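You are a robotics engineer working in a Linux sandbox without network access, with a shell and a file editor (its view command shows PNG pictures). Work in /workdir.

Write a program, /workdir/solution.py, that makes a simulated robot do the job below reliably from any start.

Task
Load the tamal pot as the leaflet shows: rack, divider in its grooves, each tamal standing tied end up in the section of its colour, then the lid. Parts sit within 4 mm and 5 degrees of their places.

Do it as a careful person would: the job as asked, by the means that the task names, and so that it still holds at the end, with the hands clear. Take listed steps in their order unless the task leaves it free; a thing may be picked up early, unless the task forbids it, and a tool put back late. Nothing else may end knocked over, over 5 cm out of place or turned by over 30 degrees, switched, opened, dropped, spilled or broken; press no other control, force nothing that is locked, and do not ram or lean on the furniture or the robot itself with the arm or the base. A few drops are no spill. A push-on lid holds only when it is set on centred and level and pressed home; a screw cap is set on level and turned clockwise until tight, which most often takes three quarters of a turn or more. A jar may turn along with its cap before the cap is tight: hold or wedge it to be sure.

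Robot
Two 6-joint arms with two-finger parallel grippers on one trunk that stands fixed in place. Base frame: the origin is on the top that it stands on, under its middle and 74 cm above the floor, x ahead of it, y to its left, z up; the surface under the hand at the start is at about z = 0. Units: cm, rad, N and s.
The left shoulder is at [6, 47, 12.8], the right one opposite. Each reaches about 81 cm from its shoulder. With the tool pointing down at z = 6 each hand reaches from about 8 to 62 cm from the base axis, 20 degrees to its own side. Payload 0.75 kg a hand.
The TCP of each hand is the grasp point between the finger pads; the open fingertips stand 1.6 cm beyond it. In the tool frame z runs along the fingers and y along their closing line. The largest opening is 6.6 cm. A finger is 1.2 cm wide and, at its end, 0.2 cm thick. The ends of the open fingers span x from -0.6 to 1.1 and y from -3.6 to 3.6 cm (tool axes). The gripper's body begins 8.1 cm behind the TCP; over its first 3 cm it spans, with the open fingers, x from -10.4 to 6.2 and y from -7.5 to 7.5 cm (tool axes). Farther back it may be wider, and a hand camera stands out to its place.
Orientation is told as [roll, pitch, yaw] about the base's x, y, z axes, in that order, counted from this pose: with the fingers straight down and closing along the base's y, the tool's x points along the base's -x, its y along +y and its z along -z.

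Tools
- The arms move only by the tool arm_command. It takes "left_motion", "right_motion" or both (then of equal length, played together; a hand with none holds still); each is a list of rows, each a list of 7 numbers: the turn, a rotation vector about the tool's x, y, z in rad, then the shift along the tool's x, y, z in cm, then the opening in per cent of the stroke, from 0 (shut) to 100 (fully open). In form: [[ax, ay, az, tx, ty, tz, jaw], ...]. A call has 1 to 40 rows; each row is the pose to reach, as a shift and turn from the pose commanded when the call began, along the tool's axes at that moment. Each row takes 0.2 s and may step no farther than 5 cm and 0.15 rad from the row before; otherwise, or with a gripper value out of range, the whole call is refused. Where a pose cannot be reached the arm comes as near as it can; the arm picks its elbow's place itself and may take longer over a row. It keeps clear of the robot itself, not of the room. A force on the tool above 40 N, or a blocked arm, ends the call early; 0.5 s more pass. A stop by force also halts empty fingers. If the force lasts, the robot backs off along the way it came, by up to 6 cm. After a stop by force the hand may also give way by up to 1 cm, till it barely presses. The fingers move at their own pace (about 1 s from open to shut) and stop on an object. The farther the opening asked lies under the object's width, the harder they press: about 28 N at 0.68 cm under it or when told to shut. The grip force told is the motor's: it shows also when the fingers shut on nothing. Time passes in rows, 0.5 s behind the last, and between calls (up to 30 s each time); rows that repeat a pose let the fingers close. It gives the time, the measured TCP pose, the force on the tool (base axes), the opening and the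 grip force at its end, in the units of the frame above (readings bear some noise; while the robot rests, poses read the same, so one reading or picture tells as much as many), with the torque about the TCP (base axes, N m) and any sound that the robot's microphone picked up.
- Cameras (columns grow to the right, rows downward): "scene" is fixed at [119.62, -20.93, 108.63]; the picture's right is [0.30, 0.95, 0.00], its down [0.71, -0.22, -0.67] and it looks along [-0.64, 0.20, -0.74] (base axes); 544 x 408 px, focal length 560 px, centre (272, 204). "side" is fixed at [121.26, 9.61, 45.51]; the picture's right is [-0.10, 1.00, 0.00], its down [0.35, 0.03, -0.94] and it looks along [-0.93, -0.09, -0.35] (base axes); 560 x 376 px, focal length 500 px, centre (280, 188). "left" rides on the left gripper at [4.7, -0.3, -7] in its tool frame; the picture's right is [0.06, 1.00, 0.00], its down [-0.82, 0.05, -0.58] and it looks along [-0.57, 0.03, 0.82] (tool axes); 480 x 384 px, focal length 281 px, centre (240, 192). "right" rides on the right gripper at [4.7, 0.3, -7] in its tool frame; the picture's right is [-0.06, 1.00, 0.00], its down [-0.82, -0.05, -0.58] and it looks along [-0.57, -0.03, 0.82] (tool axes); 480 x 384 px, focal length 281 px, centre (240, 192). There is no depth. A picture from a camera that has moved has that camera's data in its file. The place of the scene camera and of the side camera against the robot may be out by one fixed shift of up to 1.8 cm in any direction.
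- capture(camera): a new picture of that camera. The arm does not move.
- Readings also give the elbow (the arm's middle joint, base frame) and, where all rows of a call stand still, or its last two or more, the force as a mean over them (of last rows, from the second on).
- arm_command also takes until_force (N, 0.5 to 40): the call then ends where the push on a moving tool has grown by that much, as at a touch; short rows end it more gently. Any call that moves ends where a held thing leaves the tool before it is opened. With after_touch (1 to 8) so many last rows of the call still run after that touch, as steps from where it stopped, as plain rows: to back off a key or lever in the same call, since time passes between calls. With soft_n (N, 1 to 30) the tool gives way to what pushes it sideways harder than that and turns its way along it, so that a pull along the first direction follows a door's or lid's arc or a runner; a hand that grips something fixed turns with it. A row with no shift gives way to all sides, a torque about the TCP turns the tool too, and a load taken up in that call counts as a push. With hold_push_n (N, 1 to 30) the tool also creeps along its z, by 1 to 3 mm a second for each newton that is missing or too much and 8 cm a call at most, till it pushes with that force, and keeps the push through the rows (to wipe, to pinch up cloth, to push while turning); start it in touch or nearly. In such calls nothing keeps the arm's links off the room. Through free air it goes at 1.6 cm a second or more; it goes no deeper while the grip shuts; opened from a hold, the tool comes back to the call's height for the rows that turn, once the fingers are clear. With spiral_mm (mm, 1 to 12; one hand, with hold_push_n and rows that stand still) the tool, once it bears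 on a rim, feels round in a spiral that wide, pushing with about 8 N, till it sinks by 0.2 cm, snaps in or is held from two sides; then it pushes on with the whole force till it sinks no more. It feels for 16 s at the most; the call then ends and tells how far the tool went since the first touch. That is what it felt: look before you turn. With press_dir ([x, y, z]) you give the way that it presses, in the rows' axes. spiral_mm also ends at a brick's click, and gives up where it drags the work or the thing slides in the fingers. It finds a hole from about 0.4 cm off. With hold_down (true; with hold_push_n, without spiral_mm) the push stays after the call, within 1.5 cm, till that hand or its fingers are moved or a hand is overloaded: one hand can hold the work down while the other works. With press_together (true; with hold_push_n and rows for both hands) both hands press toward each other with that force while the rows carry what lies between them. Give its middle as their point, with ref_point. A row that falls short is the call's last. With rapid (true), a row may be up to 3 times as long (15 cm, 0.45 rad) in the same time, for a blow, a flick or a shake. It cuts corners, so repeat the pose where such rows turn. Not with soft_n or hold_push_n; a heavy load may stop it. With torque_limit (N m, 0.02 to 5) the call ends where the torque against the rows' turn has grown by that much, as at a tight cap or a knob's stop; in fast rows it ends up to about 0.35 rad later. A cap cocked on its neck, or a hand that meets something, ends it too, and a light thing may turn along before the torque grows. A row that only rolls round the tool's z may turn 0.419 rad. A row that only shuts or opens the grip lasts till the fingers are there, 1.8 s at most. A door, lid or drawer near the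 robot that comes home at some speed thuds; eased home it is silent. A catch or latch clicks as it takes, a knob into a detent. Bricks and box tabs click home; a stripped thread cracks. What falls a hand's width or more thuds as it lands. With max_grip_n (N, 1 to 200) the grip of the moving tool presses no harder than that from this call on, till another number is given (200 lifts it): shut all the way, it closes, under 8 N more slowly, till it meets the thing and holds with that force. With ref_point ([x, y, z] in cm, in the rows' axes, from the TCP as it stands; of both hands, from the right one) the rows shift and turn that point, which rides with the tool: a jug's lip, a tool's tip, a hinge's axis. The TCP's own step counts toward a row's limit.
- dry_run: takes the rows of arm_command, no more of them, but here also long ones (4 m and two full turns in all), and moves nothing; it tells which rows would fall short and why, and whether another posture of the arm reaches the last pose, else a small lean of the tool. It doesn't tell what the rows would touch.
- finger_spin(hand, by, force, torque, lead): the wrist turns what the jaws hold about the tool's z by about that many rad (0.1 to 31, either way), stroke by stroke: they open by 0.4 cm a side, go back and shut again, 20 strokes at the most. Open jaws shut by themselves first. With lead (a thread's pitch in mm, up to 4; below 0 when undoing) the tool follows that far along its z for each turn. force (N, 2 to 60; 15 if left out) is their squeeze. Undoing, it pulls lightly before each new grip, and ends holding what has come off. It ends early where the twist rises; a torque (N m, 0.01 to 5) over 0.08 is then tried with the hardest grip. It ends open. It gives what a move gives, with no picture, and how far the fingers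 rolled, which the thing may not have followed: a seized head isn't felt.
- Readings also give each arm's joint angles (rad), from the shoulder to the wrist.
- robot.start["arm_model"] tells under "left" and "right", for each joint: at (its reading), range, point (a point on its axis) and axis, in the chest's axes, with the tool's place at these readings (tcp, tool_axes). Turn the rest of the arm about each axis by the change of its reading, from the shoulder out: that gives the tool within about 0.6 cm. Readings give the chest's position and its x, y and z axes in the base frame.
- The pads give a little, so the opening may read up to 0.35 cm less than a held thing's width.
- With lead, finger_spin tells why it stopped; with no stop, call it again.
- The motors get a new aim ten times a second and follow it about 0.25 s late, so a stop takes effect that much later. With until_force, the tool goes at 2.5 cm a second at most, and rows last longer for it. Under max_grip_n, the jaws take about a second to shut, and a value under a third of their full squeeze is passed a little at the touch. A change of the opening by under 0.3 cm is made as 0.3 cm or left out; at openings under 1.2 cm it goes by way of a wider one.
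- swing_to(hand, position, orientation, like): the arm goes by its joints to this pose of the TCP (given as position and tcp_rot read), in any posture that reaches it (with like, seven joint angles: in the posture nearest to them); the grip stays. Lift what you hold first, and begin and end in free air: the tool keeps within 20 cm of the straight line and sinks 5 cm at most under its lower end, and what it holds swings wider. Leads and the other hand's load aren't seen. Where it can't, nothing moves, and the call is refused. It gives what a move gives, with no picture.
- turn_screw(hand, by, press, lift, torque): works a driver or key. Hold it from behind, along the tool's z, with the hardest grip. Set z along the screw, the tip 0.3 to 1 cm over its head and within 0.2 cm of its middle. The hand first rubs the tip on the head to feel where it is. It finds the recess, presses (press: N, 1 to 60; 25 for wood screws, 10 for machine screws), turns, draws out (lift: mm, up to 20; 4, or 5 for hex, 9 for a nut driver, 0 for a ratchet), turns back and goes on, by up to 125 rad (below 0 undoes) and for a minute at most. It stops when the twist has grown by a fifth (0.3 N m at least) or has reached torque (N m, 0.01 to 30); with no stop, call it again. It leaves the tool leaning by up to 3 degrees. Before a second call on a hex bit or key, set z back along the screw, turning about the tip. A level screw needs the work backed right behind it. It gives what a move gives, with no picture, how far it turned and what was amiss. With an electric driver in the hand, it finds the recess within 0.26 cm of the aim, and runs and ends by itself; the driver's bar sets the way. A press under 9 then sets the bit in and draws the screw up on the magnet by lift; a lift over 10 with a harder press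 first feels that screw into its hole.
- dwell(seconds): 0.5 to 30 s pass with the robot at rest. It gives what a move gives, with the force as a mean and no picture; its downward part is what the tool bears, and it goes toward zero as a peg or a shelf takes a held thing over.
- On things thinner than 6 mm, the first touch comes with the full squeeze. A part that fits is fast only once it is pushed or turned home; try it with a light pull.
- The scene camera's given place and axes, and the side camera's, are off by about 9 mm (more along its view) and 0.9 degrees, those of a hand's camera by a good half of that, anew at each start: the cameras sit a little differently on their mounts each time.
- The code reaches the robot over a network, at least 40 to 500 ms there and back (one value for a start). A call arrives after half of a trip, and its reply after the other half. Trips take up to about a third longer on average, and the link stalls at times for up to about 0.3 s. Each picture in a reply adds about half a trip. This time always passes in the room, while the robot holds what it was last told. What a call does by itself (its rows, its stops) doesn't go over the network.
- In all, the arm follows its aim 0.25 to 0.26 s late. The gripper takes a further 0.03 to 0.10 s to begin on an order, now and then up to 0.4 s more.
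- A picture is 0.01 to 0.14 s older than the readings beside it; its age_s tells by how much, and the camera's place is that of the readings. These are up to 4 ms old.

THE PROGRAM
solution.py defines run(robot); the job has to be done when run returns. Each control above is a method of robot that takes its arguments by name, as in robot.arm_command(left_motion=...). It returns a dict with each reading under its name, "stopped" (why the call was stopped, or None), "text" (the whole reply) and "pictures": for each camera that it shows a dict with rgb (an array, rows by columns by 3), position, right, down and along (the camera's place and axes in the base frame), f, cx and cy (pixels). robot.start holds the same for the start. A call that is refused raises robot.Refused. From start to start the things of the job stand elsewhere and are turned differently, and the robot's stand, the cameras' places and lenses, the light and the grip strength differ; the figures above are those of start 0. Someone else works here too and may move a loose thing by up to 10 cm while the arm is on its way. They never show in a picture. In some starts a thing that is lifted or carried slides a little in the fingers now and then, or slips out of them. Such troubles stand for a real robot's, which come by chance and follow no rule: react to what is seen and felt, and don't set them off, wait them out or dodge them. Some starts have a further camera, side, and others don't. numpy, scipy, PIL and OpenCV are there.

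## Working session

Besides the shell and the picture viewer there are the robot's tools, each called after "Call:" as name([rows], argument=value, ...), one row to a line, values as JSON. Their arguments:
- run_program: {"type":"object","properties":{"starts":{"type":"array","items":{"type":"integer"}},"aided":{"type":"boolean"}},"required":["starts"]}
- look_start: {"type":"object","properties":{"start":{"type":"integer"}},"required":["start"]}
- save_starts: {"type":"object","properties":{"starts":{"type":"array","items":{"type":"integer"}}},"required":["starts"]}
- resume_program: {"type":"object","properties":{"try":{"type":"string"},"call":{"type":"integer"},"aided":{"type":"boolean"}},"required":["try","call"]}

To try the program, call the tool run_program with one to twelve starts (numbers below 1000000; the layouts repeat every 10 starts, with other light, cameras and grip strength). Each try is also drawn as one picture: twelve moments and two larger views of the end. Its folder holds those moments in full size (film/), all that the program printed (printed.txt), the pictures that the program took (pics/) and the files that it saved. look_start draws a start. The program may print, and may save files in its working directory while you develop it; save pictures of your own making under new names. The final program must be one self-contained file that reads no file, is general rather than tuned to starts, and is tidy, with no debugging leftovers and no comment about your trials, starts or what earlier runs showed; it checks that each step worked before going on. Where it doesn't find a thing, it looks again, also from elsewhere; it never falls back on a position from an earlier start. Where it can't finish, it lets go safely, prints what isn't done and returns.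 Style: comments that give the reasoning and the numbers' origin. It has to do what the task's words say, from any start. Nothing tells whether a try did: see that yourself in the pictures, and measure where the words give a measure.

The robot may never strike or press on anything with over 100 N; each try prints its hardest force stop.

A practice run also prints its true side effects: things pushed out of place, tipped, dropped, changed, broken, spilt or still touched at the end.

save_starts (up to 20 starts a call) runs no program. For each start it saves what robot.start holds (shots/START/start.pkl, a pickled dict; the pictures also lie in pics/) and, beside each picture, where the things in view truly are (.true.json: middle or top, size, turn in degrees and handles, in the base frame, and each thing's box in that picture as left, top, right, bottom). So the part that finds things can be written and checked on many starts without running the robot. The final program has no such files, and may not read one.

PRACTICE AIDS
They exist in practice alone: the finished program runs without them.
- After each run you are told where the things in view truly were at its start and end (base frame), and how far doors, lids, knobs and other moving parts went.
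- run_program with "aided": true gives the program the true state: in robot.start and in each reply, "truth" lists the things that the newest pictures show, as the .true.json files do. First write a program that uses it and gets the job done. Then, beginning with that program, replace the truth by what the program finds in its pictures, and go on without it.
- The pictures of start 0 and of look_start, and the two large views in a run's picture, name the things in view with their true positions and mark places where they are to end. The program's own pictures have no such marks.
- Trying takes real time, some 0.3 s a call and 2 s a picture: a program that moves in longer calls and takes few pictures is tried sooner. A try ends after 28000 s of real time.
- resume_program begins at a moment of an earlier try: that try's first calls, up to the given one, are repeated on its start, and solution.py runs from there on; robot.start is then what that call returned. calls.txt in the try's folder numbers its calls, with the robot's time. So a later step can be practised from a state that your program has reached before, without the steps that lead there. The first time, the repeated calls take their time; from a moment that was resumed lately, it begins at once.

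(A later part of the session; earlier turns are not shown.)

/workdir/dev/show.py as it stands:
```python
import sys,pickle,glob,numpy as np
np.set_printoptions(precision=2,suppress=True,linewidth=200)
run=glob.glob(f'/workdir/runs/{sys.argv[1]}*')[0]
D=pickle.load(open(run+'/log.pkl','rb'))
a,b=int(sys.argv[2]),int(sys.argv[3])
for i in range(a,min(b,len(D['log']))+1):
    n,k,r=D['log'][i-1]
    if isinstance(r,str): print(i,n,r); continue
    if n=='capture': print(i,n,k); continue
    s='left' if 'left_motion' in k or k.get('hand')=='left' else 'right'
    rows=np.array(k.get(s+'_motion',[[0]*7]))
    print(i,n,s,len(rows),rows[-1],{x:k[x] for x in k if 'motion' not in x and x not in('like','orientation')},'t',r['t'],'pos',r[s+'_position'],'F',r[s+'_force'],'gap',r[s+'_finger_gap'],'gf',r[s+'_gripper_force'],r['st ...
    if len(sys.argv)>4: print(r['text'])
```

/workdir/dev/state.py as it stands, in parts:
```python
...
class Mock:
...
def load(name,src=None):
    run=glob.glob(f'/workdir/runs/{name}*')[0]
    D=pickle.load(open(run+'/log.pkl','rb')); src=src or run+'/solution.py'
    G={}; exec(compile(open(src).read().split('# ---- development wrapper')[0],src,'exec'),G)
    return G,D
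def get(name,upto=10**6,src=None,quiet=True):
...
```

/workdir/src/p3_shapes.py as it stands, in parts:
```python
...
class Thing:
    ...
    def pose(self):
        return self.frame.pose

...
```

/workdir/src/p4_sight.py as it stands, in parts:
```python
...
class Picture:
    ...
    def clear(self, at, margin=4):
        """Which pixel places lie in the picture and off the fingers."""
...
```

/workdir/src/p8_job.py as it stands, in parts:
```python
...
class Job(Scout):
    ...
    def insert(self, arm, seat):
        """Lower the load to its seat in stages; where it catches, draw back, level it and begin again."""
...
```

```bash
cd /workdir && cat > dev/pr.sh <<'EOF'
#!/bin/sh
# pr.sh RUN from to : compact log
f=$(ls -d /workdir/runs/$1* | head -1)
awk -v a=${2:-0} -v b=${3:-99999} '{ if ($1 ~ /^[0-9]+$/) n=$1; if (n>=a && n<=b) print }' $f/printed.txt | sed -E 's/\|see d[0-9.]* sc[0-9.]* +(pot|rack) sh0.[6-9][0-9]* su[0-4][0-9.]* +//g; s/\|glance [a-z]+ 0.[5-9][0-9]* //g; s/(divider|rack|lid|[a-z]+ tamal) sh/sh/g; s/Beginning anew: //; s/  +/ /g' | grep -vE '^[0-9]+ *$' | cut -c1-${W:-260}
EOF
W=330 dev/pr.sh 025_start6 392 450 | sed -E 's/\|see d[0-9.]* sc[0-9.]* sh[0-9.]* su[0-9.]* +\|/|/g'; W=300 dev/pr.sh 025_start6 562 650 | grep -vE "^[0-9]+ \|see[^|]*\|see[^|]*\|see[^|]*$"; python3 dev/show.py 025_start6 396 399 | cut -c1-250
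```

```text
394 |see d0.10 sc0.72 sh0.82 su1.0 
398 |gap 2.72 
 STOP 399 stopped in row 15 (left hand): the held thing left the tool

TROUBLE the left arm was stopped in row 15 (left hand): the held thing left the tool.

404 |see d0.17 sc0.70 sh0.65 su5.8 |see d0.10 sc0.68 sh0.45 su3.7 
406 |see d0.22 sc0.34 sh0.34 su0.9 REJ |see d0.11 sc0.52 sh0.44 su1.0 
408 |see d0.25 sc0.35 sh0.00 su0.0 REJ |see d0.12 sc0.51 sh0.62 su2.0 
410 |see d0.12 sc0.65 sh0.50 su4.5 |hunt green tamal sc0.63 [23.19 19.17 2.09] axis [-0.36 0.44 0.83] 
== RESCUE green tamal risk 2.4 left lean 60 at 6.3 tool [-0.62 -0.26 -0.74] end [51.33 1.44 1.2 ] 0.0 [ 0.22 -0.84 -0.5 ] 
414 |see d0.45 sc0.70 sh0.76 su0.8 
416 |see d0.17 sc0.69 sh0.55 su1.4 
418 |gap 2.95 
420 |gap 2.95 |load sc0.66 ang1 [ 0.2 -0.04 0.03] sh0.60 su0.9 
421 |load sc0.70 ang0 [0.02 0.04 0.13] sh0.60 su0.2 
423 |load sc0.66 ang0 [ 0.05 -0. 0.09] sh0.60 su0.2 
424 |see d0.37 sc0.53 sh0.90 su1.0 
427 |see d0.17 sc0.75 sh0.89 su1.0 
435 |see d0.30 sc0.00 divider NO |see d0.29 sc0.14 pot NO |see d0.31 sc0.00 red tamal NO 
437 |see d0.28 sc0.00 divider NO |see d0.18 sc0.00 red tamal NO 
439 |see d0.25 sc0.00 divider NO |see d0.24 sc0.11 pot NO |see d0.27 sc0.00 red tamal NO 
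441 |see d0.33 sc0.04 divider NO |see d0.32 sc0.00 pot NO |see d0.33 sc0.00 red tamal NO |hunt green tamal sc0.71 [51.45 1.25 1.34] axis [-0. 0.01 1. ] 
== green tamal risk 5.1 left yaw -136 lean 20 seat 0 [13.12 18.79 1.17] 
445 |see d0.25 sc0.69 sh0.68 su1.3 
449 |see d0.11 sc0.70 sh0.80 su1.3 
TROUBLE the left arm was left short of its aim.

== RESCUE green tamal risk 1.3 left lean 60 at 6.3 tool [ 0. -0.87 -0.5 ] end [51.33 1.44 1.2 ] 0.0 [ 0.22 -0.84 -0.5 ] 
568 |see d0.40 sc0.47 sh0.61 su0.8 
571 |see d0.17 sc0.70 sh0.56 su1.8 
573 |gap 2.68 
 STOP 574 stopped in row 11 (left hand): the held thing left the tool

TROUBLE the left arm was stopped in row 11 (left hand): the held thing left the tool.

586 |see d0.34 sc0.04 divider NO |see d0.34 sc0.00 pot NO |see d0.34 sc0.00 red tamal NO |hunt green tamal sc0.71 [51.28 1.38 1.23] axis [ 0.02 -0.02 1. ] 
== RESCUE green tamal risk 1.4 left lean 45 at 6.2 tool [ 0.47 -0.53 -0.71] end [51.33 1.44 1.2 ] 0.0 [ 0.35 -0.61 -0.71] 
590 |see d0.42 sc0.48 sh0.57 su2.1 
593 |see d0.16 sc0.35 sh0.26 su4.5 REJ 
596 |gap 3.04 
598 |gap 3.04 |load sc0.59 ang2 [ 0.56 0. -0.16] sh0.74 su2.6 
TROUBLE the green tamal has slid too far to be carried.

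599 |load sc0.66 ang0 [-0.07 -0. 0.07] sh0.77 su0.2 
600 |see d0.43 sc0.49 sh0.47 su3.9 
603 |see d0.17 sc0.49 sh0.54 su1.6 
615 |see d0.28 sc0.00 divider NO |see d0.18 sc0.00 red tamal NO 
619 |see d0.33 sc0.04 divider NO |see d0.32 sc0.00 pot NO |see d0.32 sc0.00 red tamal NO |hunt green tamal sc0.71 [51.94 0.44 1.33] axis [ 0. -0. 1.] 
== RESCUE green tamal risk 1.4 left lean 45 at 6.2 tool [ 0.46 -0.54 -0.71] end [51.33 1.44 1.2 ] 0.0 [ 0.35 -0.61 -0.71] 
623 |see d0.41 sc0.45 sh0.62 su2.8 REFUSED 627 arm_command row 1 steps farther than a row can; nothing moved

TROUBLE the left arm was refused: row 1 steps farther than a row can.

639 |see d0.34 sc0.03 divider NO |see d0.33 sc0.00 pot NO |see d0.34 sc0.00 red tamal NO |hunt green tamal sc0.71 [51.87 0.49 1.14] axis [ 0. -0. 1.] 
== RESCUE green tamal risk 1.4 left lean 45 at 6.2 tool [ 0.46 -0.54 -0.71] end [51.33 1.44 1.2 ] 0.0 [ 0.35 -0.61 -0.71] 
643 |see d0.41 sc0.50 sh0.61 su2.7 
646 |see d0.19 sc0.38 sh0.36 su5.0 REJ 
396 arm_command left 4 [ 0.    0.    0.   -0.03 -0.07  0.04 57.58] {} t 758.5 pos [22.61, 19.74, 10.81] F [-0.1, 1.5, -0.9] gap 3.8 gf 0.1  []
397 arm_command left 4 [-0.   -0.   -0.    0.    0.1   0.   57.58] {} t 760.0 pos [22.75, 19.56, 10.8] F [-0.6, 0.6, 0.5] gap 3.8 gf 0.1  []
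398 arm_command left 3 [0. 0. 0. 0. 0. 0. 0.] {'max_grip_n': 6.5} t 762.1 pos [22.84, 19.48, 10.79] F [0.9, -0.1, 0.0] gap 2.72 gf 5.1  []
399 arm_command left 17 [ -0.01   0.    -0.01  -3.69   0.6  -11.27   0.  ] {} t 765.9 pos [23.04, 19.41, 22.71] F [-1.0, -0.6, -1.1] gap 1.16 gf 0.1 stopped in row 15 (left hand): the held thing left the tool; the commanded pose is now the measured o
```

```bash
cd /workdir && SC=1.0 COLS=4 python3 dev/replay.py 025_start6 405 407 409 411 415 418 422 424 426 427 430 435 >/dev/null
```

```text
(no output)
```

View /workdir/tmp/m.png

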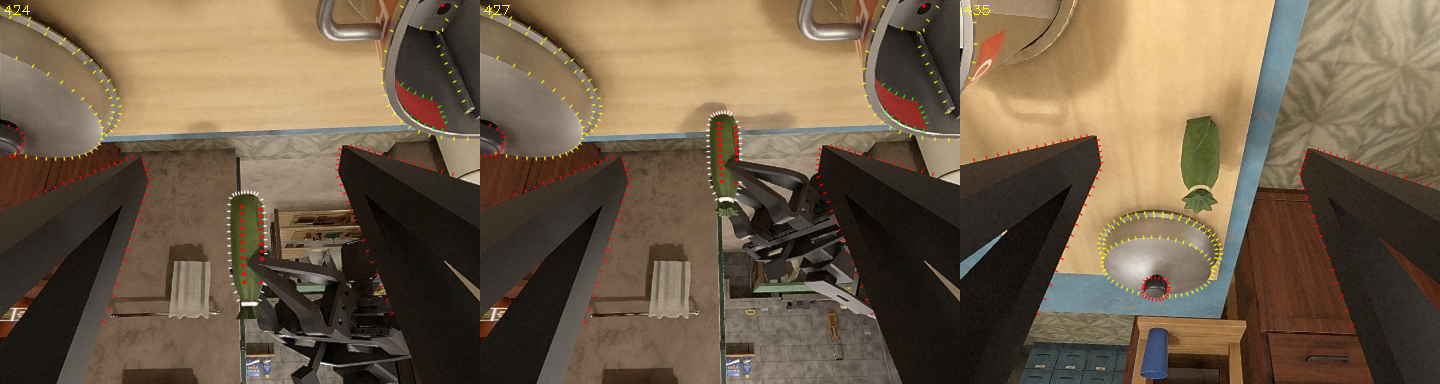

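```bash
cd /workdir && python3 - <<'EOF'
import sys,glob,pickle; sys.path.insert(0,'dev')
from state import *
np.set_printoptions(precision=2,suppress=True,linewidth=200)
for r in sorted(glob.glob('runs/018*')+glob.glob('runs/024*')):
    D=pickle.load(open(r+'/log.pkl','rb'))
    print(r,[(i+1,[l for l in x[2]['text'].split('\n') if 'out of reach' in l][0][50:130]) for i,x in enumerate(D['log']) if not isinstance(x[2],str) and 'out of reach' in x[2].get('text','')][:3])
for name,upto in (('025_start6',409),('025_start3',38)):
    G,D=load(name)
    om=G['Sight'].measure; of=G['Sight'].fit; tr=[]
    def me(s,p,t,pose,reach):
        r=om(s,p,t,pose,reach); tr.append((len(r['points']),int(r['expected']),pose.t.round(1).tolist(),round(pose.tilt))); return r
    def fi(s,p,t,pose):
        tr.clear(); r=of(s,p,t,pose)
        if r[0]==0: print(len(M.log),t.name,tr)
        return r
    G['Sight'].measure=me; G['Sight'].fit=fi
    G['note']=lambda *a:None
    M=G['ROBOT']=Mock(D,upto)
    try:
        with contextlib.redirect_stderr(io.StringIO()): G['run'](M)
    except End: pass
EOF
```

```text
runs/018_start0 []
runs/018_start2 []
runs/018_start5 []
runs/024_start2 []
runs/024_start5 []
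21 pink tamal [(13, 14, [18.8, 22.7, 1.2], 0), (9, 13, [18.7, 22.8, 1.2], 0)]
21 pink tamal [(11, 14, [6.4, 11.6, 1.2], 0)]
Beginning anew: the left arm was refused: REFUSED row 1 steps farther than a row can.
Beginning anew: the left arm was refused: REFUSED row 1 steps farther than a row can.
Beginning anew: the left arm was refused: REFUSED row 1 steps farther than a row can.
Beginning anew: the left arm was stopped in row 9 (left hand): the force on the tool changed by as much as was asked.
Beginning anew: the left arm was refused: REFUSED row 1 steps farther than a row can.
344 rack [(6, 6, [27.6, -0.8, 1.5], 1)]
Beginning anew: the left arm was left short of its aim.
Beginning anew: the right arm was refused: REFUSED row 1 steps farther than a row can.
Beginning anew: the left arm was stopped in row 15 (left hand): the held thing left the tool.
408 pink tamal [(12, 14, [17.1, 23.7, 1.2], 1), (10, 14, [17.9, 23.7, 1.2], 1)]
25 green tamal [(13, 13, [13.7, 19.4, 1.2], 0), (11, 11, [13.9, 19.2, 1.2], 0)]
25 green tamal [(13, 13, [13.7, 19.4, 1.2], 0), (11, 11, [13.9, 19.2, 1.2], 0)]
27 green tamal [(18, 18, [4.3, 18.8, 1.2], 0), (15, 18, [4.3, 18.8, 1.2], 0), (11, 18, [4.1, 18.8, 1.2], 0)]
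37 red tamal [(10, 11, [15.1, 28.6, 1.2], 0)]
37 red tamal [(11, 12, [15.1, 28.7, 1.2], 0)]
```

```bash
cd /workdir && ls && wc -l src/* dev/* && cat mk.sh && cat src/p1_geom.py src/p2_state.py
```

```text
dev
mk.sh
mont.py
pics
runs
shots
solution.py
src
start0
summ.py
tmp
   155 src/p1_geom.py
   127 src/p2_state.py
   385 src/p3_shapes.py
   395 src/p4_sight.py
   165 src/p5_arm.py
   180 src/p6_plan.py
   254 src/p7_scout.py
   306 src/p8_job.py
    26 dev/bias.py
    34 dev/dims.py
    25 dev/e1.py
    34 dev/e2.py
     6 dev/ed.py
    27 dev/edg.py
    35 dev/evalset.py
    41 dev/explib.py
    33 dev/kin.py
    22 dev/lib.py
    25 dev/mkset.py
     1 dev/mount.pkl
     7 dev/note.py
     4 dev/pr.sh
    39 dev/replay.py
    13 dev/show.py
    43 dev/state.py
    24 dev/t1.py
    38 dev/t10.py
    50 dev/t11.py
    16 dev/t12.py
    17 dev/t13.py
    17 dev/t2.py
    21 dev/t3.py
    56 dev/t4.py
    22 dev/t5.py
    73 dev/t6.py
    17 dev/t7.py
    19 dev/t8.py
    37 dev/t9.py
    21 dev/tstat.py
    18 dev/util.py
    12 dev/v1.py
    14 dev/v2.py
    16 dev/v3.py
    11 dev/v4.py
     8 dev/v5.py
     4 dev/v6.py
    13 dev/v7.py
     5 dev/v8.py
     5 dev/v9.py
    25 dev/wrap.py
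    29 dev/x1.py
    47 dev/x10.py
    19 dev/x2.py
    43 dev/x3.py
    53 dev/x4.py
    28 dev/x5.py
    32 dev/x6.py
    45 dev/x7.py
    40 dev/x8.py
    41 dev/x9.py
    44 dev/xlib.py
  3362 total
#!/bin/sh
# mk.sh [file...]: sources + given files + logging wrapper
cd /workdir; cat src/p[1-9]*.py "$@" dev/note.py dev/wrap.py > solution.py
import collections
import contextlib
import itertools

import cv2
import numpy as np
from scipy import ndimage
from scipy.spatial.transform import Rotation

UP = np.array([0.0, 0.0, 1.0])
FINGERS_DOWN = np.diag([-1.0, 1.0, -1.0])   # the tool's axes at roll, pitch and yaw 0
BOARD = 1.2                                 # height of the work board's top


class Failed(Exception):
    """A step did not work; it may be begun anew."""


class Missing(Exception):
    """A thing has been looked for everywhere in vain."""


# ---------------------------------------------------------------- geometry

def turn(v):
    """Rotation matrix of a rotation vector."""
    return cv2.Rodrigues(np.asarray(v, float))[0]


def turn_z(degrees):
    return turn(UP * np.radians(degrees))


def turn_vector(R):
    return Rotation.from_matrix(R).as_rotvec()


def heading(degrees):
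    return turn_z(degrees)[:, 0]


def bearing(v):
    return np.degrees(np.arctan2(v[1], v[0]))


def wrap(degrees, period=360.0):
    return (degrees + period / 2) % period - period / 2


def norm(v):
    return np.linalg.norm(v, axis=-1)


def unit(v):
    return v / np.maximum(norm(v), 1e-9)[..., None]


class Pose:
    """Axes R (as columns) and origin t; a @ b chains two poses, a(points) maps points."""

    def __init__(self, R=np.eye(3), t=(0, 0, 0)):
        self.R, self.t = np.array(R, float), np.array(t, float)

    def __matmul__(self, other):
        return Pose(self.R @ other.R, self(other.t))

    def __call__(self, points):
        return np.asarray(points, float) @ self.R.T + self.t

    def inverse(self):
        return Pose(self.R.T, -self.R.T @ self.t)

    def shifted(self, by):
        return Pose(self.R, self.t + by)

    def swung(self, by, point):
        """The pose turned by a rotation vector about a point of the room."""
        return Pose(t=point) @ Pose(turn(by)) @ self.shifted(-point)

    def toward(self, other, part):
        """The pose that part of the way to another."""
        return Pose(self.R @ turn(turn_vector(self.R.T @ other.R) * part), self.t + (other.t - self.t) * part)

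    @property
    def yaw(self):
        return bearing(self.R[:, 0])

    @property
    def tilt(self):
        return np.degrees(np.arccos(np.clip(self.R[2, 2], -1, 1)))


def grid(*lines):
    """All points with one coordinate from each line."""
    return np.stack(np.meshgrid(*lines, indexing="ij"), axis=-1).reshape(-1, len(lines)).astype(float)


def passes(eye, points, balls, beyond=False):
    """Which sight lines to the points, or on beyond them, meet one of the balls (x, y, z, radius)."""
    along = unit(points - eye) @ (balls[:, :3] - eye).T
    meets = (norm(balls[:, :3] - eye) ** 2 - along ** 2 < balls[:, 3] ** 2) & (along > 0)
    return np.any(meets & (beyond | (along < norm(points - eye)[:, None])), axis=1)


def nearest_rotation(M):
    u, _, vt = np.linalg.svd(M)
    return u @ vt


def tool_axes(yaw, lean):
    """Fingers down and leaning toward the heading yaw; the closing line stays level."""
    return turn_z(yaw) @ turn([0, -np.radians(lean), 0]) @ FINGERS_DOWN


def tool_reading(reply, side):
    R = Rotation.from_euler("xyz", reply[side + "_tcp_rot"]).as_matrix()
    return Pose(R @ FINGERS_DOWN, reply[side + "_position"])


class Chain:
    """An arm's six joints (the robot lists a seventh that never turns), from its own model."""
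    JOINTS = [0, 1, 3, 4, 5, 6]

    def __init__(self, start, side):
        model = start["arm_model"][side]
        chest = Pose(np.array(start["chest axes"]).T, start["chest position"])
        self.at = np.array(model["at"])[self.JOINTS]
        self.low, self.high = np.array(model["range"])[self.JOINTS].T
        self.points = chest(np.array(model["point"])[self.JOINTS])
        self.axes = unit(np.array(model["axis"])[self.JOINTS] @ chest.R.T)
        self.tool = chest @ Pose(nearest_rotation(np.array(model["tool_axes"]).T), model["tcp"])
        self.shoulder, self.wrist = self.points[1], self.tool.inverse()(self.points[4])
        self.length = norm(self.points[2] - self.points[1]) + norm(self.points[4] - self.points[2])

    def forward(self, q):
        """The tool's pose, and each joint's place and axis."""
        R, t = np.eye(3), np.zeros(3)
        points, axes = np.empty((6, 3)), np.empty((6, 3))
        for j in range(6):
            points[j], axes[j] = R @ self.points[j] + t, R @ self.axes[j]
            R = R @ turn(self.axes[j] * (q[j] - self.at[j]))
            t = points[j] - R @ self.points[j]
        return Pose(R, t) @ self.tool, points, axes

    def inverse(self, pose, q):
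        """Joint angles near q that reach the pose, or None. A radian weighs as much as the hand's 20 cm."""
        for _ in range(30):
            now, points, axes = self.forward(q)
            miss = np.r_[pose.t - now.t, 20 * turn_vector(pose.R @ now.R.T)]
            if np.abs(miss).max() < 0.005:
                return q
            J = np.vstack([np.cross(axes, now.t - points).T, 20 * axes.T])
            step = np.linalg.solve(J.T @ J + 0.2 * np.eye(6), J.T @ miss)
            q = np.clip(q + step * min(1, 0.5 / np.abs(step).max()), self.low, self.high)
        return None


# ---------------------------------------------------------------- what is known, and how well

class Belief:
    """One Gaussian over all unknowns: the joints' errors, the cameras' seats and the things' poses.

    Every picture refines it (an iterated Kalman filter), so looking at a thing of known shape
    both finds that thing and calibrates the arm that carries the camera.
    """

    def __init__(self):
        self.x, self.P = np.zeros(0), np.zeros((0, 0))

    def add(self, spread):
        block = slice(len(self.x), len(self.x) + len(spread))
        self.x, self.P = np.pad(self.x, (0, len(spread))), np.pad(self.P, (0, len(spread)))
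        self.forget(block, spread)
        return block

    def forget(self, block, spread):
        self.x[block], self.P[block], self.P[:, block] = 0, 0, 0
        self.P[block, block] = np.diag(np.square(spread))

    def fade(self, block, keep, spread):
        """Let a block drift: it keeps that share of its value and tends toward the given spread."""
        self.x[block] *= keep
        self.P[block] *= keep
        self.P[:, block] *= keep
        self.P[block, block] += np.diag(np.square(spread)) * (1 - keep ** 2)


def spread_of(shift, tilt, yaw):
    """Spreads of a pose from cm (one number, or x, y and z) and degrees."""
    return np.r_[np.broadcast_to(shift, 3), np.radians([tilt, tilt, yaw])]


class Frame:
    """An uncertain pose in the room, or on its parent: a hand or another frame."""

    def __init__(self, belief, pose, spread, parent=None):
        self.belief, self.block = belief, belief.add(spread)
        self.seat(pose, spread, parent)

    def seat(self, pose, spread, parent=None):
        self.guess, self.parent = pose, parent
        self.belief.forget(self.block, spread)

    def loosen(self, spread):
        self.belief.P[self.block, self.block] += np.diag(np.square(spread))

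    @property
    def local(self):
        x = self.belief.x[self.block]
        return Pose(turn(x[3:]) @ self.guess.R, self.guess.t + x[:3])

    @property
    def pose(self):
        return self.locate()[0]

    def locate(self):
        """The pose in the room, and the twist (turn, shift at the origin) that each unknown gives it."""
        above, twists = self.parent.locate() if self.parent else (Pose(), np.zeros((6, len(self.belief.x))))
        pose = above @ self.local
        twists[:, self.block] = np.block([[np.zeros((3, 3)), above.R], [above.R, np.cross(pose.t, above.R.T).T]])
        return pose, twists


class Hand:
    """Where a hand truly is, given its motors' readings q.

    The tool lies up to 6 degrees from where it is read. That is modelled per joint as a fixed
    offset, a sag that grows with the weight's lever, and a rest that holds only near one posture.
    """
    OFFSET = np.radians([1.0, 1.5, 1.5, 2.0, 2.0, 2.0])
    SAG = np.radians([0.01, 0.02, 0.03, 0.08, 0.08, 0.01])      # per cm of lever
    REST = np.radians([0.12, 0.15, 0.2, 0.4, 0.4, 0.3])

    def __init__(self, belief, start, side):
        self.belief, self.side, self.chain = belief, side, Chain(start, side)
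        self.offset, self.sag, self.rest = (belief.add(s) for s in (self.OFFSET, self.SAG, self.REST))
        self.q = self.chain.at
        self.read(start)
        self.mount = tool_reading(start, side).inverse() @ camera_reading(start["pictures"][side])
        # The camera sits about 3.3 mm and a third of a degree off its given place, in each axis.
        self.camera = Frame(belief, self.mount, spread_of(0.35, 0.35, 0.35), self)

    def read(self, reply):
        self.gap = reply[self.side + "_finger_gap"]
        self.follow(tool_reading(reply, self.side), np.array(reply[self.side + "_joint angles"])[Chain.JOINTS])

    def follow(self, tool, q):
        """Take the angles from the tool's reading, which has more digits than theirs."""
        exact = self.chain.inverse(tool, q)
        q = q if exact is None else exact
        self.belief.fade(self.rest, np.exp(-norm(q - self.q) / 2.0), self.REST)
        self.q = q

    def levers(self, q):
        """Gravity's lever about each joint; the weight is taken to lie at the last joint."""
        _, points, axes = self.chain.forward(q)
        return np.sum(np.cross(points[5] - points, -UP) * axes, axis=1)

    def errors(self, q):
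        x = self.belief.x
        return x[self.offset] + x[self.sag] * self.levers(q) + x[self.rest]

    def locate(self):
        pose, points, axes = self.chain.forward(self.q + self.errors(self.q))
        per_joint = np.vstack([axes.T, np.cross(points, axes).T])
        twists = np.zeros((6, len(self.belief.x)))
        twists[:, self.offset] = twists[:, self.rest] = per_joint
        twists[:, self.sag] = per_joint * self.levers(self.q)
        return pose, twists

    @property
    def pose(self):
        return self.locate()[0]

    def angles_for(self, pose, near):
        """The motor readings at which the tool truly has this pose, or None."""
        q = self.chain.inverse(pose, near)
        return None if q is None else q - self.errors(q - self.errors(q))


def camera_reading(data):
    return Pose(nearest_rotation(np.array([data["right"], data["down"], data["along"]]).T), data["position"])
```

```bash
cd /workdir && cat src/p3_shapes.py
```

```text
# ---------------------------------------------------------------- the things' shapes

# How a piece of outline shows. For the steps, "inside" is the side away from its outward vector.
# A husk has an edge and patches of its colour; for these two, the colour's number is added.
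ANY, DARK, BRIGHT, REDDISH, GREENISH, LINE, HUSK_EDGE, DOT, HUSK = 0, 1, 2, 3, 4, 5, 6, 9, 10
COLOURS = ("green", "red", "pink")          # the leaflet's order; also anticlockwise round the pot


class Outline:
    """Points of a thing's outline with their tangent, outward vector, kind and the curve they belong to."""

    def __init__(self, curves):
        self.points, self.tangents, self.outward = (
            np.vstack([np.broadcast_to(c[k], c[0].shape) for c in curves]) for k in range(3))
        self.kind = np.concatenate([np.full(len(c[0]), c[3]) for c in curves])
        self.curve = np.concatenate([np.full(len(c[0]), i) for i, c in enumerate(curves)])

    def keep(self, mask):
        for name, value in vars(self).items():
            setattr(self, name, value[mask])
        return self


def ring(radius, z, angles):
    a = np.radians(angles)
    return np.c_[radius * np.cos(a), radius * np.sin(a), np.full(len(a), z)]


def arc(radius, z, count, out, up, kind, start=0.0, end=360.0):
    """A level arc; its outward vector has the parts out (radial) and up."""
    angles = start + (end - start) * (np.arange(count) + 0.5) / count
    return ring(radius, z, angles), ring(1, 0, angles + 90), ring(out, up, angles), kind


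def stroke(a, b, count, outward, kind):
    a, b = np.array(a, float), np.array(b, float)
    return a + (b - a) * (np.arange(count)[:, None] + 0.5) / count, b - a, np.array(outward, float), kind


def dots(points, kind=DOT):
    return np.array(points, float), np.array([1.0, 0, 0]), np.array([0, 1.0, 0]), kind


def flanks(eye, radius, low, high, count, kind):
    """The two sides of an upright cylinder, as seen from the eye."""
    half = np.degrees(np.arccos(min(1.0, radius / norm(eye[:2]))))
    sides = [heading(bearing(eye) + sign * half) for sign in (-1, 1)]
    return [stroke(radius * s + low * UP, radius * s + high * UP, count, s, kind) for s in sides]


def facing(eye, radius):
    """The span of bearings in which the outer side of an upright cylinder faces the eye."""
    half = np.degrees(np.arccos(min(1.0, radius / norm(eye[:2]))))
    return bearing(eye) - half, bearing(eye) + half


class Thing:
    """A thing of known shape. Its origin is the middle of its foot.

    Its dimensions were measured once from hand-camera pictures; where it stands is never assumed.
    TUBES (radius, bottom, top), DISCS (radius, height) and PLATES (bearing, length, height) lie
    just inside its surface and tell what it hides from view. BULK (x, y, top, radius) lists
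    upright cylinders that cover it, for the arms to avoid.
    """
    TUBES = DISCS = PLATES = BULK = ()
    SYMMETRY = 0.0          # the turn after which it looks the same; 0 for a round thing
    SPAN = 7.0              # how far out the marks lie that show its turn
    GIRTH = 6.0             # two things' middles stand at least the sum of this apart
    GROUND = BOARD
    ROUGH = 0.04            # how far its true outline strays from the one drawn here
    SCORE, SHARE = 0.3, 0.45    # the least that a true sighting reaches in the search and in the fit

    def __init__(self, name):
        self.name, self.frame = name, None

    @property
    def pose(self):
        return self.frame.pose

    def cylinders(self, pose):
        """Upright cylinders in the room that cover it at that pose."""
        bulk = np.array(self.BULK)
        return np.c_[pose(bulk[:, :3]) + UP * bulk[:, 3:] * np.sin(np.radians(pose.tilt)), bulk[:, 3]]

    def first_hit(self, eye, rays):
        """At what multiple of each ray from the eye this thing is met; infinite where it is missed."""
        first = np.full(len(rays), np.inf)

        def meet(s, within):
            s = np.nan_to_num(s, nan=-1.0, posinf=-1.0, neginf=-1.0)
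            np.minimum(first, s, out=first, where=(s > 0) & within(eye + s[:, None] * rays))

        with np.errstate(divide="ignore", invalid="ignore"):
            for radius, low, high in self.TUBES:
                a, b = np.sum(rays[:, :2] ** 2, axis=1), rays[:, :2] @ eye[:2]
                root = np.sqrt(b ** 2 - a * (eye[:2] @ eye[:2] - radius ** 2))
                for s in ((-b - root) / a, (-b + root) / a):
                    meet(s, lambda at: (at[:, 2] > low) & (at[:, 2] < high))
            for radius, z in self.DISCS:
                meet((z - eye[2]) / rays[:, 2], lambda at: norm(at[:, :2]) < radius)
            for angle, length, high in self.PLATES:
                along, across = heading(angle), heading(angle + 90)
                meet(-(eye @ across) / (rays @ across),
                     lambda at: (at @ along > 0) & (at @ along < length) & (at[:, 2] > 0) & (at[:, 2] < high))
        return first

    def hides(self, eye, points):
        return (1 - self.first_hit(eye, points - eye)) * norm(points - eye) > 0.3


# A step on the way into the pot: the height of the part's foot in the pot's frame, its shift (cm) and
# tilt (degrees) away from the fingers, the radius of its circling, whether it is counted from the
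# rack's post instead of the seat, and whether the cameras check it.
Stage = collections.namedtuple("Stage", "height shift tilt circle on_post watched", defaults=(0, 0, 0, False, True))


class Part(Thing):
    """A thing that goes into the pot, and how it is handled."""
    PINCH = HOLD_YAW = None     # the point between the pads, and the hand's heading, in its own frame
    HOLD_TURNS = range(0, 360, 15)      # turns of that grip which are as good
    LEANS = (15, 25, 35, 45)    # of the hand, the best first
    GAPS = OPENING = None       # the fingers' least and greatest gap on it, and their gap on the way there and back
    FORCE = 200.0               # no limit
    HOVER, LIFT = 4.5, 2.5      # straight down onto it from above its top, and straight up with it
    STAGES = ()                 # the first is clear of all in the way, the last just above its seat
    ATTEMPTS = 10               # at going through them, before it is put back
    REST = None                 # its foot's height in the pot's frame when it is home
    AIM, PLAY = 0.18, 0.22      # how near to its line it is brought before it sinks, and before the fingers open
    PAD = np.array([0.4, 0.0, 0.4])     # the point of the tool's frame that is brought to PINCH: the pads' middle

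    def __init__(self, name):
        super().__init__(name)
        self.origin = None      # the pose that it was last taken from

    def hold(self, turned, lean, pinch):
        R = tool_axes(self.HOLD_YAW, lean)
        return Pose(turn_z(turned)) @ Pose(R, pinch - R @ self.PAD)

    def holds(self):
        """Tool poses in its frame, each with its cost."""
        for turned, (rank, lean) in itertools.product(self.HOLD_TURNS, enumerate(self.LEANS)):
            yield self.hold(turned, lean, self.PINCH), 0.1 * rank

    def hover(self, pose, hold):
        """The tool's pose drawn up from a hold, in the plane of its fingers, till their tips are above the part."""
        tool = pose @ hold
        way = UP - tool.R[:, 1] * tool.R[2, 1]
        return tool.shifted(way / way[2] * max(self.HOVER, self.cylinders(pose)[:, 2].max() + 2.4 - tool.t[2]))

    def opening(self, hold):
        return self.OPENING

    def seats(self, yaw, hold):
        """Its right poses in the pot's frame, for a part that now has that yaw there."""
        return [Pose(turn_z(yaw + by), self.REST * UP) for by in (0, -60, 60)]

    def is_home(self, pose):
        """The task allows 4 mm and 5 degrees; a little is left for the measuring error."""
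        return norm(pose.t[:2]) < 0.34 and abs(pose.t[2] - self.REST) < 0.3 and pose.tilt < 3


class Pot(Thing):
    """x points to the middle of the green band; the grooves lie midway between the bands."""
    SYMMETRY = 360.0
    HEIGHT, BEAD, BEAD_Z, FLOOR = 11.5, 8.93, 11.44, 0.4
    BAND_R, BAND_LOW, BAND_HIGH, BAND_HALF = 8.49, 9.05, 11.29, 45.1
    TUBES = ((8.65, 0.0, 11.5),)
    BULK = [(*p, 1.0) for p in ring(9.4, 11.6, np.arange(0, 360, 10))] + [(x, y, 10.5, 2) for x in (-2, 2) for y in (-10, 10)]

    def outline(self, eye):
        curves = [arc(self.BEAD, self.BEAD_Z, 60, 1, 0, ANY)]
        for k, colour in enumerate(COLOURS):
            kind = GREENISH if colour == "green" else REDDISH
            start, end = 120 * k - self.BAND_HALF, 120 * k + self.BAND_HALF
            curves += [arc(self.BAND_R, self.BAND_HIGH, 18, 0, 1, kind, start, end),
                       arc(self.BAND_R, self.BAND_LOW, 18, 0, -1, kind, start, end)]
            for angle, side in ((start, -90), (end, 90)):
                at = self.BAND_R * heading(angle)
                curves.append(stroke(at + (self.BAND_LOW + 0.3) * UP, at + (self.BAND_HIGH - 0.3) * UP, 4,
                                     heading(angle + side), kind))
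        outline = Outline(curves)
        # A band shows only from well inside its wall's plane.
        square_on = np.sum(unit(eye - outline.points) * -unit(outline.points * [1, 1, 0]), axis=1) > 0.15
        return outline.keep(square_on | (outline.curve == 0))


class Rack(Part):
    SYMMETRY = 60.0
    DECK, RADIUS, POST, HEIGHT = 2.64, 7.78, 0.4, 12.5
    HOLES = (2.17, 4.19, 6.21)      # rings of 6, 12 and 18
    TUBES, DISCS = ((0.38, 2.6, 12.4),), ((7.6, 2.55),)
    BULK = ((0, 0, DECK, RADIUS), (0, 0, HEIGHT, POST))
    PINCH, HOLD_YAW, GAPS, OPENING = (0, 0, 11.0), 0, (0.5, 0.95), 3.2
    STAGES, REST, PLAY = (Stage(12.8), Stage(6.5), Stage(1.4)), Pot.FLOOR, 0.13

    def outline(self, eye):
        holes = [ring(r, self.DECK, np.arange(0, 360, 60 / (k + 1))) for k, r in enumerate(self.HOLES)]
        return Outline([dots(np.vstack(holes)), arc(self.RADIUS, self.DECK, 30, 1, 0, ANY)]
                       + flanks(eye, self.POST, 6.0, self.HEIGHT - 0.5, 6, ANY))


class Divider(Part):
    """x runs along a vane."""
    SYMMETRY, GIRTH = 120.0, 2.0
    LENGTH, VANE, HUB, HEIGHT = 8.46, 7.4, 0.88, 9.2
    TUBES, PLATES = ((0.8, 0.0, 9.15),), tuple((a, 8.35, 7.3) for a in (0, 120, 240))
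    BULK = [(0, 0, HEIGHT, HUB)] + [(*p, 0.6) for r in range(2, 9) for p in ring(r, 7.4, (0, 120, 240))]
    # Flat pads on a vane fix its turn, which the round hub would not.
    PINCH, HOLD_YAW, HOLD_TURNS, LEANS = (2.3, 0, 6.7), 180, (0, 120, 240), (25, 30, 20, 35, 15)
    GAPS, OPENING = (0.04, 0.35), 2.2
    # The hub meets the post at 12.9, the vanes meet the rim at 11.5 and the grooves at 9.95, each with about
    # 1.2 mm of play, which is the arm's own scatter. It circles onto the post and into the grooves. At the
    # rim it dips the two far vanes in first, leans them on the wall, and so brings the near one in.
    STAGES = (Stage(13.8, -0.04, on_post=True), Stage(12.35, -0.04, circle=0.1, on_post=True),
              Stage(12.2, -0.25, 4, watched=False), Stage(11.25, -0.25, 4), Stage(11.25, 0.3, 4, watched=False),
              Stage(10.7, 0.15), Stage(9.0, circle=0.1), Stage(4.2))
    REST, AIM = Pot.FLOOR + Rack.DECK, 0.09

    def seats(self, yaw, hold):
        return [Pose(turn_z(groove), self.REST * UP) for groove in (60, 180, 300)]

    def is_home(self, pose):
        return super().is_home(pose) and abs(wrap(pose.yaw - 60, 120)) < 3

    def outline(self, eye):
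        curves = [dots([self.HEIGHT * UP]), arc(self.HUB, self.HEIGHT, 10, 1, 0, BRIGHT)]
        curves += flanks(eye, self.HUB, self.VANE + 0.2, self.HEIGHT - 0.3, 3, ANY)
        for angle in (0, 120, 240):
            way, across = heading(angle), heading(angle + 90)
            face = 0.1 * across * np.sign(eye @ across)
            tip = self.LENGTH * way
            curves += [stroke(1.2 * way + self.VANE * UP, tip + self.VANE * UP, 12, across, LINE),
                       stroke(tip + 0.3 * UP, tip + (self.VANE - 0.3) * UP, 8, way, ANY),
                       stroke(way + face, tip + face, 8, -UP, ANY)]
        return Outline(curves)


class Lid(Part):
    FLANGE, FLANGE_Z, FOOT, SHOULDER, SHOULDER_Z = 8.82, 1.17, 8.14, 7.61, 4.08
    KNOB, KNOB_LOW, HEIGHT = 1.48, 6.12, 7.42
    TUBES, DISCS = ((7.8, 1.2, 2.5), (7.5, 2.5, 4.0), (1.2, 6.2, 7.3)), ((7.5, 3.95), (4.0, 5.0), (1.2, 7.3))
    BULK = ((0, 0, SHOULDER_Z + 0.4, FLANGE), (0, 0, 5.4, 5.5), (0, 0, HEIGHT, KNOB))
    PINCH, HOLD_YAW, LEANS, GAPS, OPENING = (0, 0, 6.8), 0, (25, 35, 45, 50, 55, 60), (2.55, 3.4), 5.0
    STAGES, REST = (Stage(14.8), Stage(12.2)), 10.53

    def outline(self, eye):
        near = facing(eye, self.KNOB)
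        return Outline([arc(self.FLANGE, self.FLANGE_Z, 48, 1, 0, ANY),
                        arc(self.FOOT, self.FLANGE_Z, 48, 1, 0, ANY),
                        arc(self.SHOULDER, self.SHOULDER_Z, 48, 1, 0, ANY),
                        arc(self.KNOB, self.KNOB_LOW, 8, 1, -1, DARK, *near),
                        arc(self.KNOB, self.HEIGHT, 10, 1, 1, DARK, near[1], near[0] + 360)]
                       + flanks(eye, self.KNOB, self.KNOB_LOW + 0.2, self.HEIGHT - 0.2, 3, DARK))


class Tamal(Part):
    """x runs along the wider side. All sections are rounded boxes of the same proportions."""
    SYMMETRY, SPAN, GIRTH, ROUGH, SCORE, SHARE = 180.0, 0.5, 1.3, 0.09, 0.22, 0.38
    HEIGHT, FRILL, TIE, TIE_Z, SLIM = 10.1, 1.05, 0.85, 9.0, np.array([1.0, 0.85, 1.0])
    PROFILE = ((0.0, 1.5), (0.8, 1.66), (2.5, 1.7), (4.5, 1.65), (6.0, 1.6), (7.0, 1.48), (7.6, 1.34), (8.8, 0.87))
    POCKET = 2.0            # how deep it stands in the tray
    TUBES, DISCS = ((1.25, 0.3, 6.8), (0.7, 6.8, 10.0)), ((1.05, 10.1), (1.2, 6.6))
    BULK = [(0, 0, z, 1.7) for z in (1.5, 3.5, 5.5, 7.5)] + [(0, 0, 10.3, 1.35)]
    # The fingertips take its shoulder across the wider side, which leaves room for its neighbours in
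    # a row. The force stays below the 7 N that dent food.
    PINCH, PAD = (0, 0, 8.25), np.array([0.45, 0.0, 1.25])
    HOLD_YAW, HOLD_TURNS, LEANS = 90, (0, 180), (15, 20, 10, 25, 30, 0, 35)
    GAPS, OPENING, FORCE, HOVER, LIFT = (1.7, 3.8), 3.8, 6.5, 3.5, 11.5
    STAGES, ATTEMPTS, REST = (Stage(14.6), Stage(4.3)), 2, Divider.REST
    # The leaflet's row of three, from the section's middle line; about 5 mm from each other and the vanes.
    SLOTS = ((4.62, -3.42), (3.9, 0.0), (4.62, 3.42))

    def __init__(self, colour):
        super().__init__(colour + " tamal")
        self.colour, self.number = colour, COLOURS.index(colour)
        self.section, self.slot = Pose(turn_z(120 * self.number)), None
        # The body's skin as a grid, by height and bearing, from PROFILE's heights and half widths.
        z = np.linspace(0, self.PROFILE[-1][0], 15)[:, None, None]
        section = ring(1, 0, np.arange(0, 360, 12))
        section *= self.SLIM * np.sum(np.abs(section) ** 2.6, axis=1, keepdims=True) ** (-1 / 2.6)
        self.skin = np.interp(z, *np.array(self.PROFILE).T) * section + z * UP
        self.normals = unit(np.cross(np.roll(self.skin, -1, 1) - np.roll(self.skin, 1, 1), np.gradient(self.skin, axis=0)))

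    def holds(self):
        yield from super().holds()
        # It is round enough to be taken at any turn, if need be.
        for turned, lean in itertools.product(range(0, 360, 30), (0, 15, 30, -15)):
            yield self.hold(turned, lean, self.PINCH), 6.0

    def rescue_holds(self):
        """Holds from all sides, with the fingertips well past its axis; its ends have to stay clear of the palm."""
        for turned, lean, height in itertools.product(range(0, 360, 45), range(-165, 181, 15), (8.25, 6.5, 4.5, 2.0)):
            hold = self.hold(turned, lean, height * UP) @ Pose(t=0.45 * UP)
            if hold.inverse()([0 * UP, self.HEIGHT * UP])[:, 2].min() > -4.8:
                yield hold, 1.0 * (turned % 180 > 0) + abs(height - 6) / 2

    def opening(self, hold):
        """The body is wider than the shoulder."""
        return self.OPENING if hold(self.PAD)[2] > 7.5 else self.OPENING + 1.2

    def seats(self, yaw, hold):
        """The fingers open across the row."""
        return [self.section @ Pose(turn_z(by - bearing(hold.R[:, 1])), (*self.slot, self.REST)) for by in (0, 180)]

    def is_home(self, pose):
        miss = self.section.inverse()(pose.t) - (*self.slot, self.REST)
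        return norm(miss[:2]) < 0.7 and abs(miss[2]) < 0.7 and pose.tilt < 6

    def outline(self, eye):
        skin, normals, edge = self.skin, self.normals, HUSK_EDGE + self.number
        square = np.sum(normals * (eye - skin), axis=-1)
        # The flanks lie where the skin turns away from the eye.
        next_skin, next_normals, next_square = (np.roll(a, -1, 1) for a in (skin, normals, square))
        curves = []
        for crossing in ((square > 0) & (next_square <= 0), (square <= 0) & (next_square > 0)):
            part = (square[crossing] / (square - next_square)[crossing])[:, None]
            points = skin[crossing] + part * (next_skin - skin)[crossing]
            outward = normals[crossing] + part * (next_normals - normals)[crossing]
            curves.append((points, np.cross(outward, eye - points), outward, edge))
        rim, near = square[0] * np.sign(eye[2]) > 0.3 * norm(eye), bearing(eye)
        curves.append((skin[0, rim], np.cross(normals[0, rim], UP), normals[0, rim] - UP, edge))
        for points, *rest in (arc(self.FRILL, self.HEIGHT, 12, 1, 1, edge),
                              arc(self.TIE, self.TIE_Z, 10, 0, 1, edge, near - 55, near + 55),
                              arc(self.TIE, self.TIE_Z + 0.27, 8, 0, -1, edge, near - 50, near + 50)):
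            curves.append((points * self.SLIM, *rest))
        shown = square[2:-2, ::3] > 0.3 * square[2:-2].max(axis=1, keepdims=True).clip(0)
        curves.append(dots(skin[2:-2, ::3][shown][::2], HUSK + self.number))
        outline = Outline(curves)
        # The frill's edge doesn't show against the tamal's own husk.
        lost = (outline.curve == 3) & self.hides(eye, outline.points + 12 * unit(outline.points - eye))
        # Unless it is in a hand or in the pot, the tray may hide its foot.
        return outline.keep(~lost & (bool(self.frame and self.frame.parent) | (outline.points[:, 2] > self.POCKET)))


class Leaflet(Thing):
    """An A3 sheet that leans back from its lower edge; x points out of its face. It is only to be avoided."""
    SYMMETRY, SPAN, GIRTH, GROUND, ROUGH, SCORE = 360.0, 21.0, 0.0, 0.0, 0.6, 0.27
    TOP = np.array([-13.5, 0.0, 26.5])
    # Its drawings are dark ovals: place across and up the sheet, half width, half height.
    DRAWINGS = ([(y, 22.0, 2.5, 3.0) for y in (-15, -5, 5, 15)] + [(y, 13.2, 2.5, 3.0) for y in (-15, -5, 5)]
                + [(-10, 5.0, 3.1, 3.8), (10, 4.7, 3.4, 3.4)])
    BULK = [(-13.5 * k / 5, y, 26.5 * k / 5 + 1.5, 2.5) for k in range(1, 6) for y in range(-21, 22, 3)]

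    def outline(self, eye):
        sheet = np.array([[0, 1, 0], unit(self.TOP), [0, 0, 0]])
        left, right = -self.SPAN * sheet[0], self.SPAN * sheet[0]
        curves = [stroke(left + self.TOP, right + self.TOP, 12, self.TOP, BRIGHT)]
        curves += [stroke(end, end + self.TOP, 8, end, BRIGHT) for end in (left, right)]
        points, tangents, outward, _ = arc(1, 0, 6, 1, 0, DARK)
        for across, up, width, height in self.DRAWINGS:
            curves.append(((points * [width, height, 0] + [across, up, 0]) @ sheet, tangents @ sheet, outward @ sheet, DARK))
        outline = Outline(curves)
        return outline.keep(np.full(len(outline.points), unit(eye) @ np.cross(sheet[0], sheet[1]) > 0.35))


class Fingers(Thing):
    """The fingers' outline in the tool's frame: the hand camera's yardstick for its own seat."""
    # Corners of the finger at +y, with y from its gripping face: the tip's two ends, then points up
    # the edge on the camera's side and up the far edge.
    TIP_NEAR, TIP_FAR, EDGE_NEAR, EDGE_FAR = (0.96, 0.0, 1.5), (-0.02, 0.0, 1.5), (1.61, 1.55, -1.5), (-1.62, 0.44, -2.9)
    TIP_THICK = 0.17

    def __init__(self, hand):
        super().__init__("fingers")
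        self.frame = hand

    def corners(self, points, side):
        return (np.array(points, float) + [0, self.frame.gap / 2, 0]) * [1, side, 1]

    def outline(self, eye):
        curves = []
        for side in (-1, 1):
            near, far, up_near, up_far = self.corners([self.TIP_NEAR, self.TIP_FAR, self.EDGE_NEAR, self.EDGE_FAR], side)
            curves += [stroke(near + [0, side * self.TIP_THICK, 0], up_near, 14, (1, 0, 1), DARK),
                       stroke(near, far, 5, (0, -side, 0), DARK), stroke(far, up_far, 14, (0, -side, 0), DARK)]
        return Outline(curves)

    def solids(self):
        """Convex pieces that cover what the camera sees of the fingers."""
        blade = [self.TIP_NEAR, self.TIP_FAR, (0.96, 0.2, 1.5), (2.1, 2.7, -3.6), (2.1, 0.5, -3.6),
                 (-3.6, 0.9, -8.0), (-3.6, 6.0, -8.0), (0.0, 6.0, -6.0)]
        knuckle = [(x, y, z) for x, z in ((2.75, -3.3), (3.1, -4.6), (0.0, -7.5)) for y in (0.55, 4.0)]
        return [self.corners(piece, side) for piece in (blade, knuckle) for side in (-1, 1)]
```

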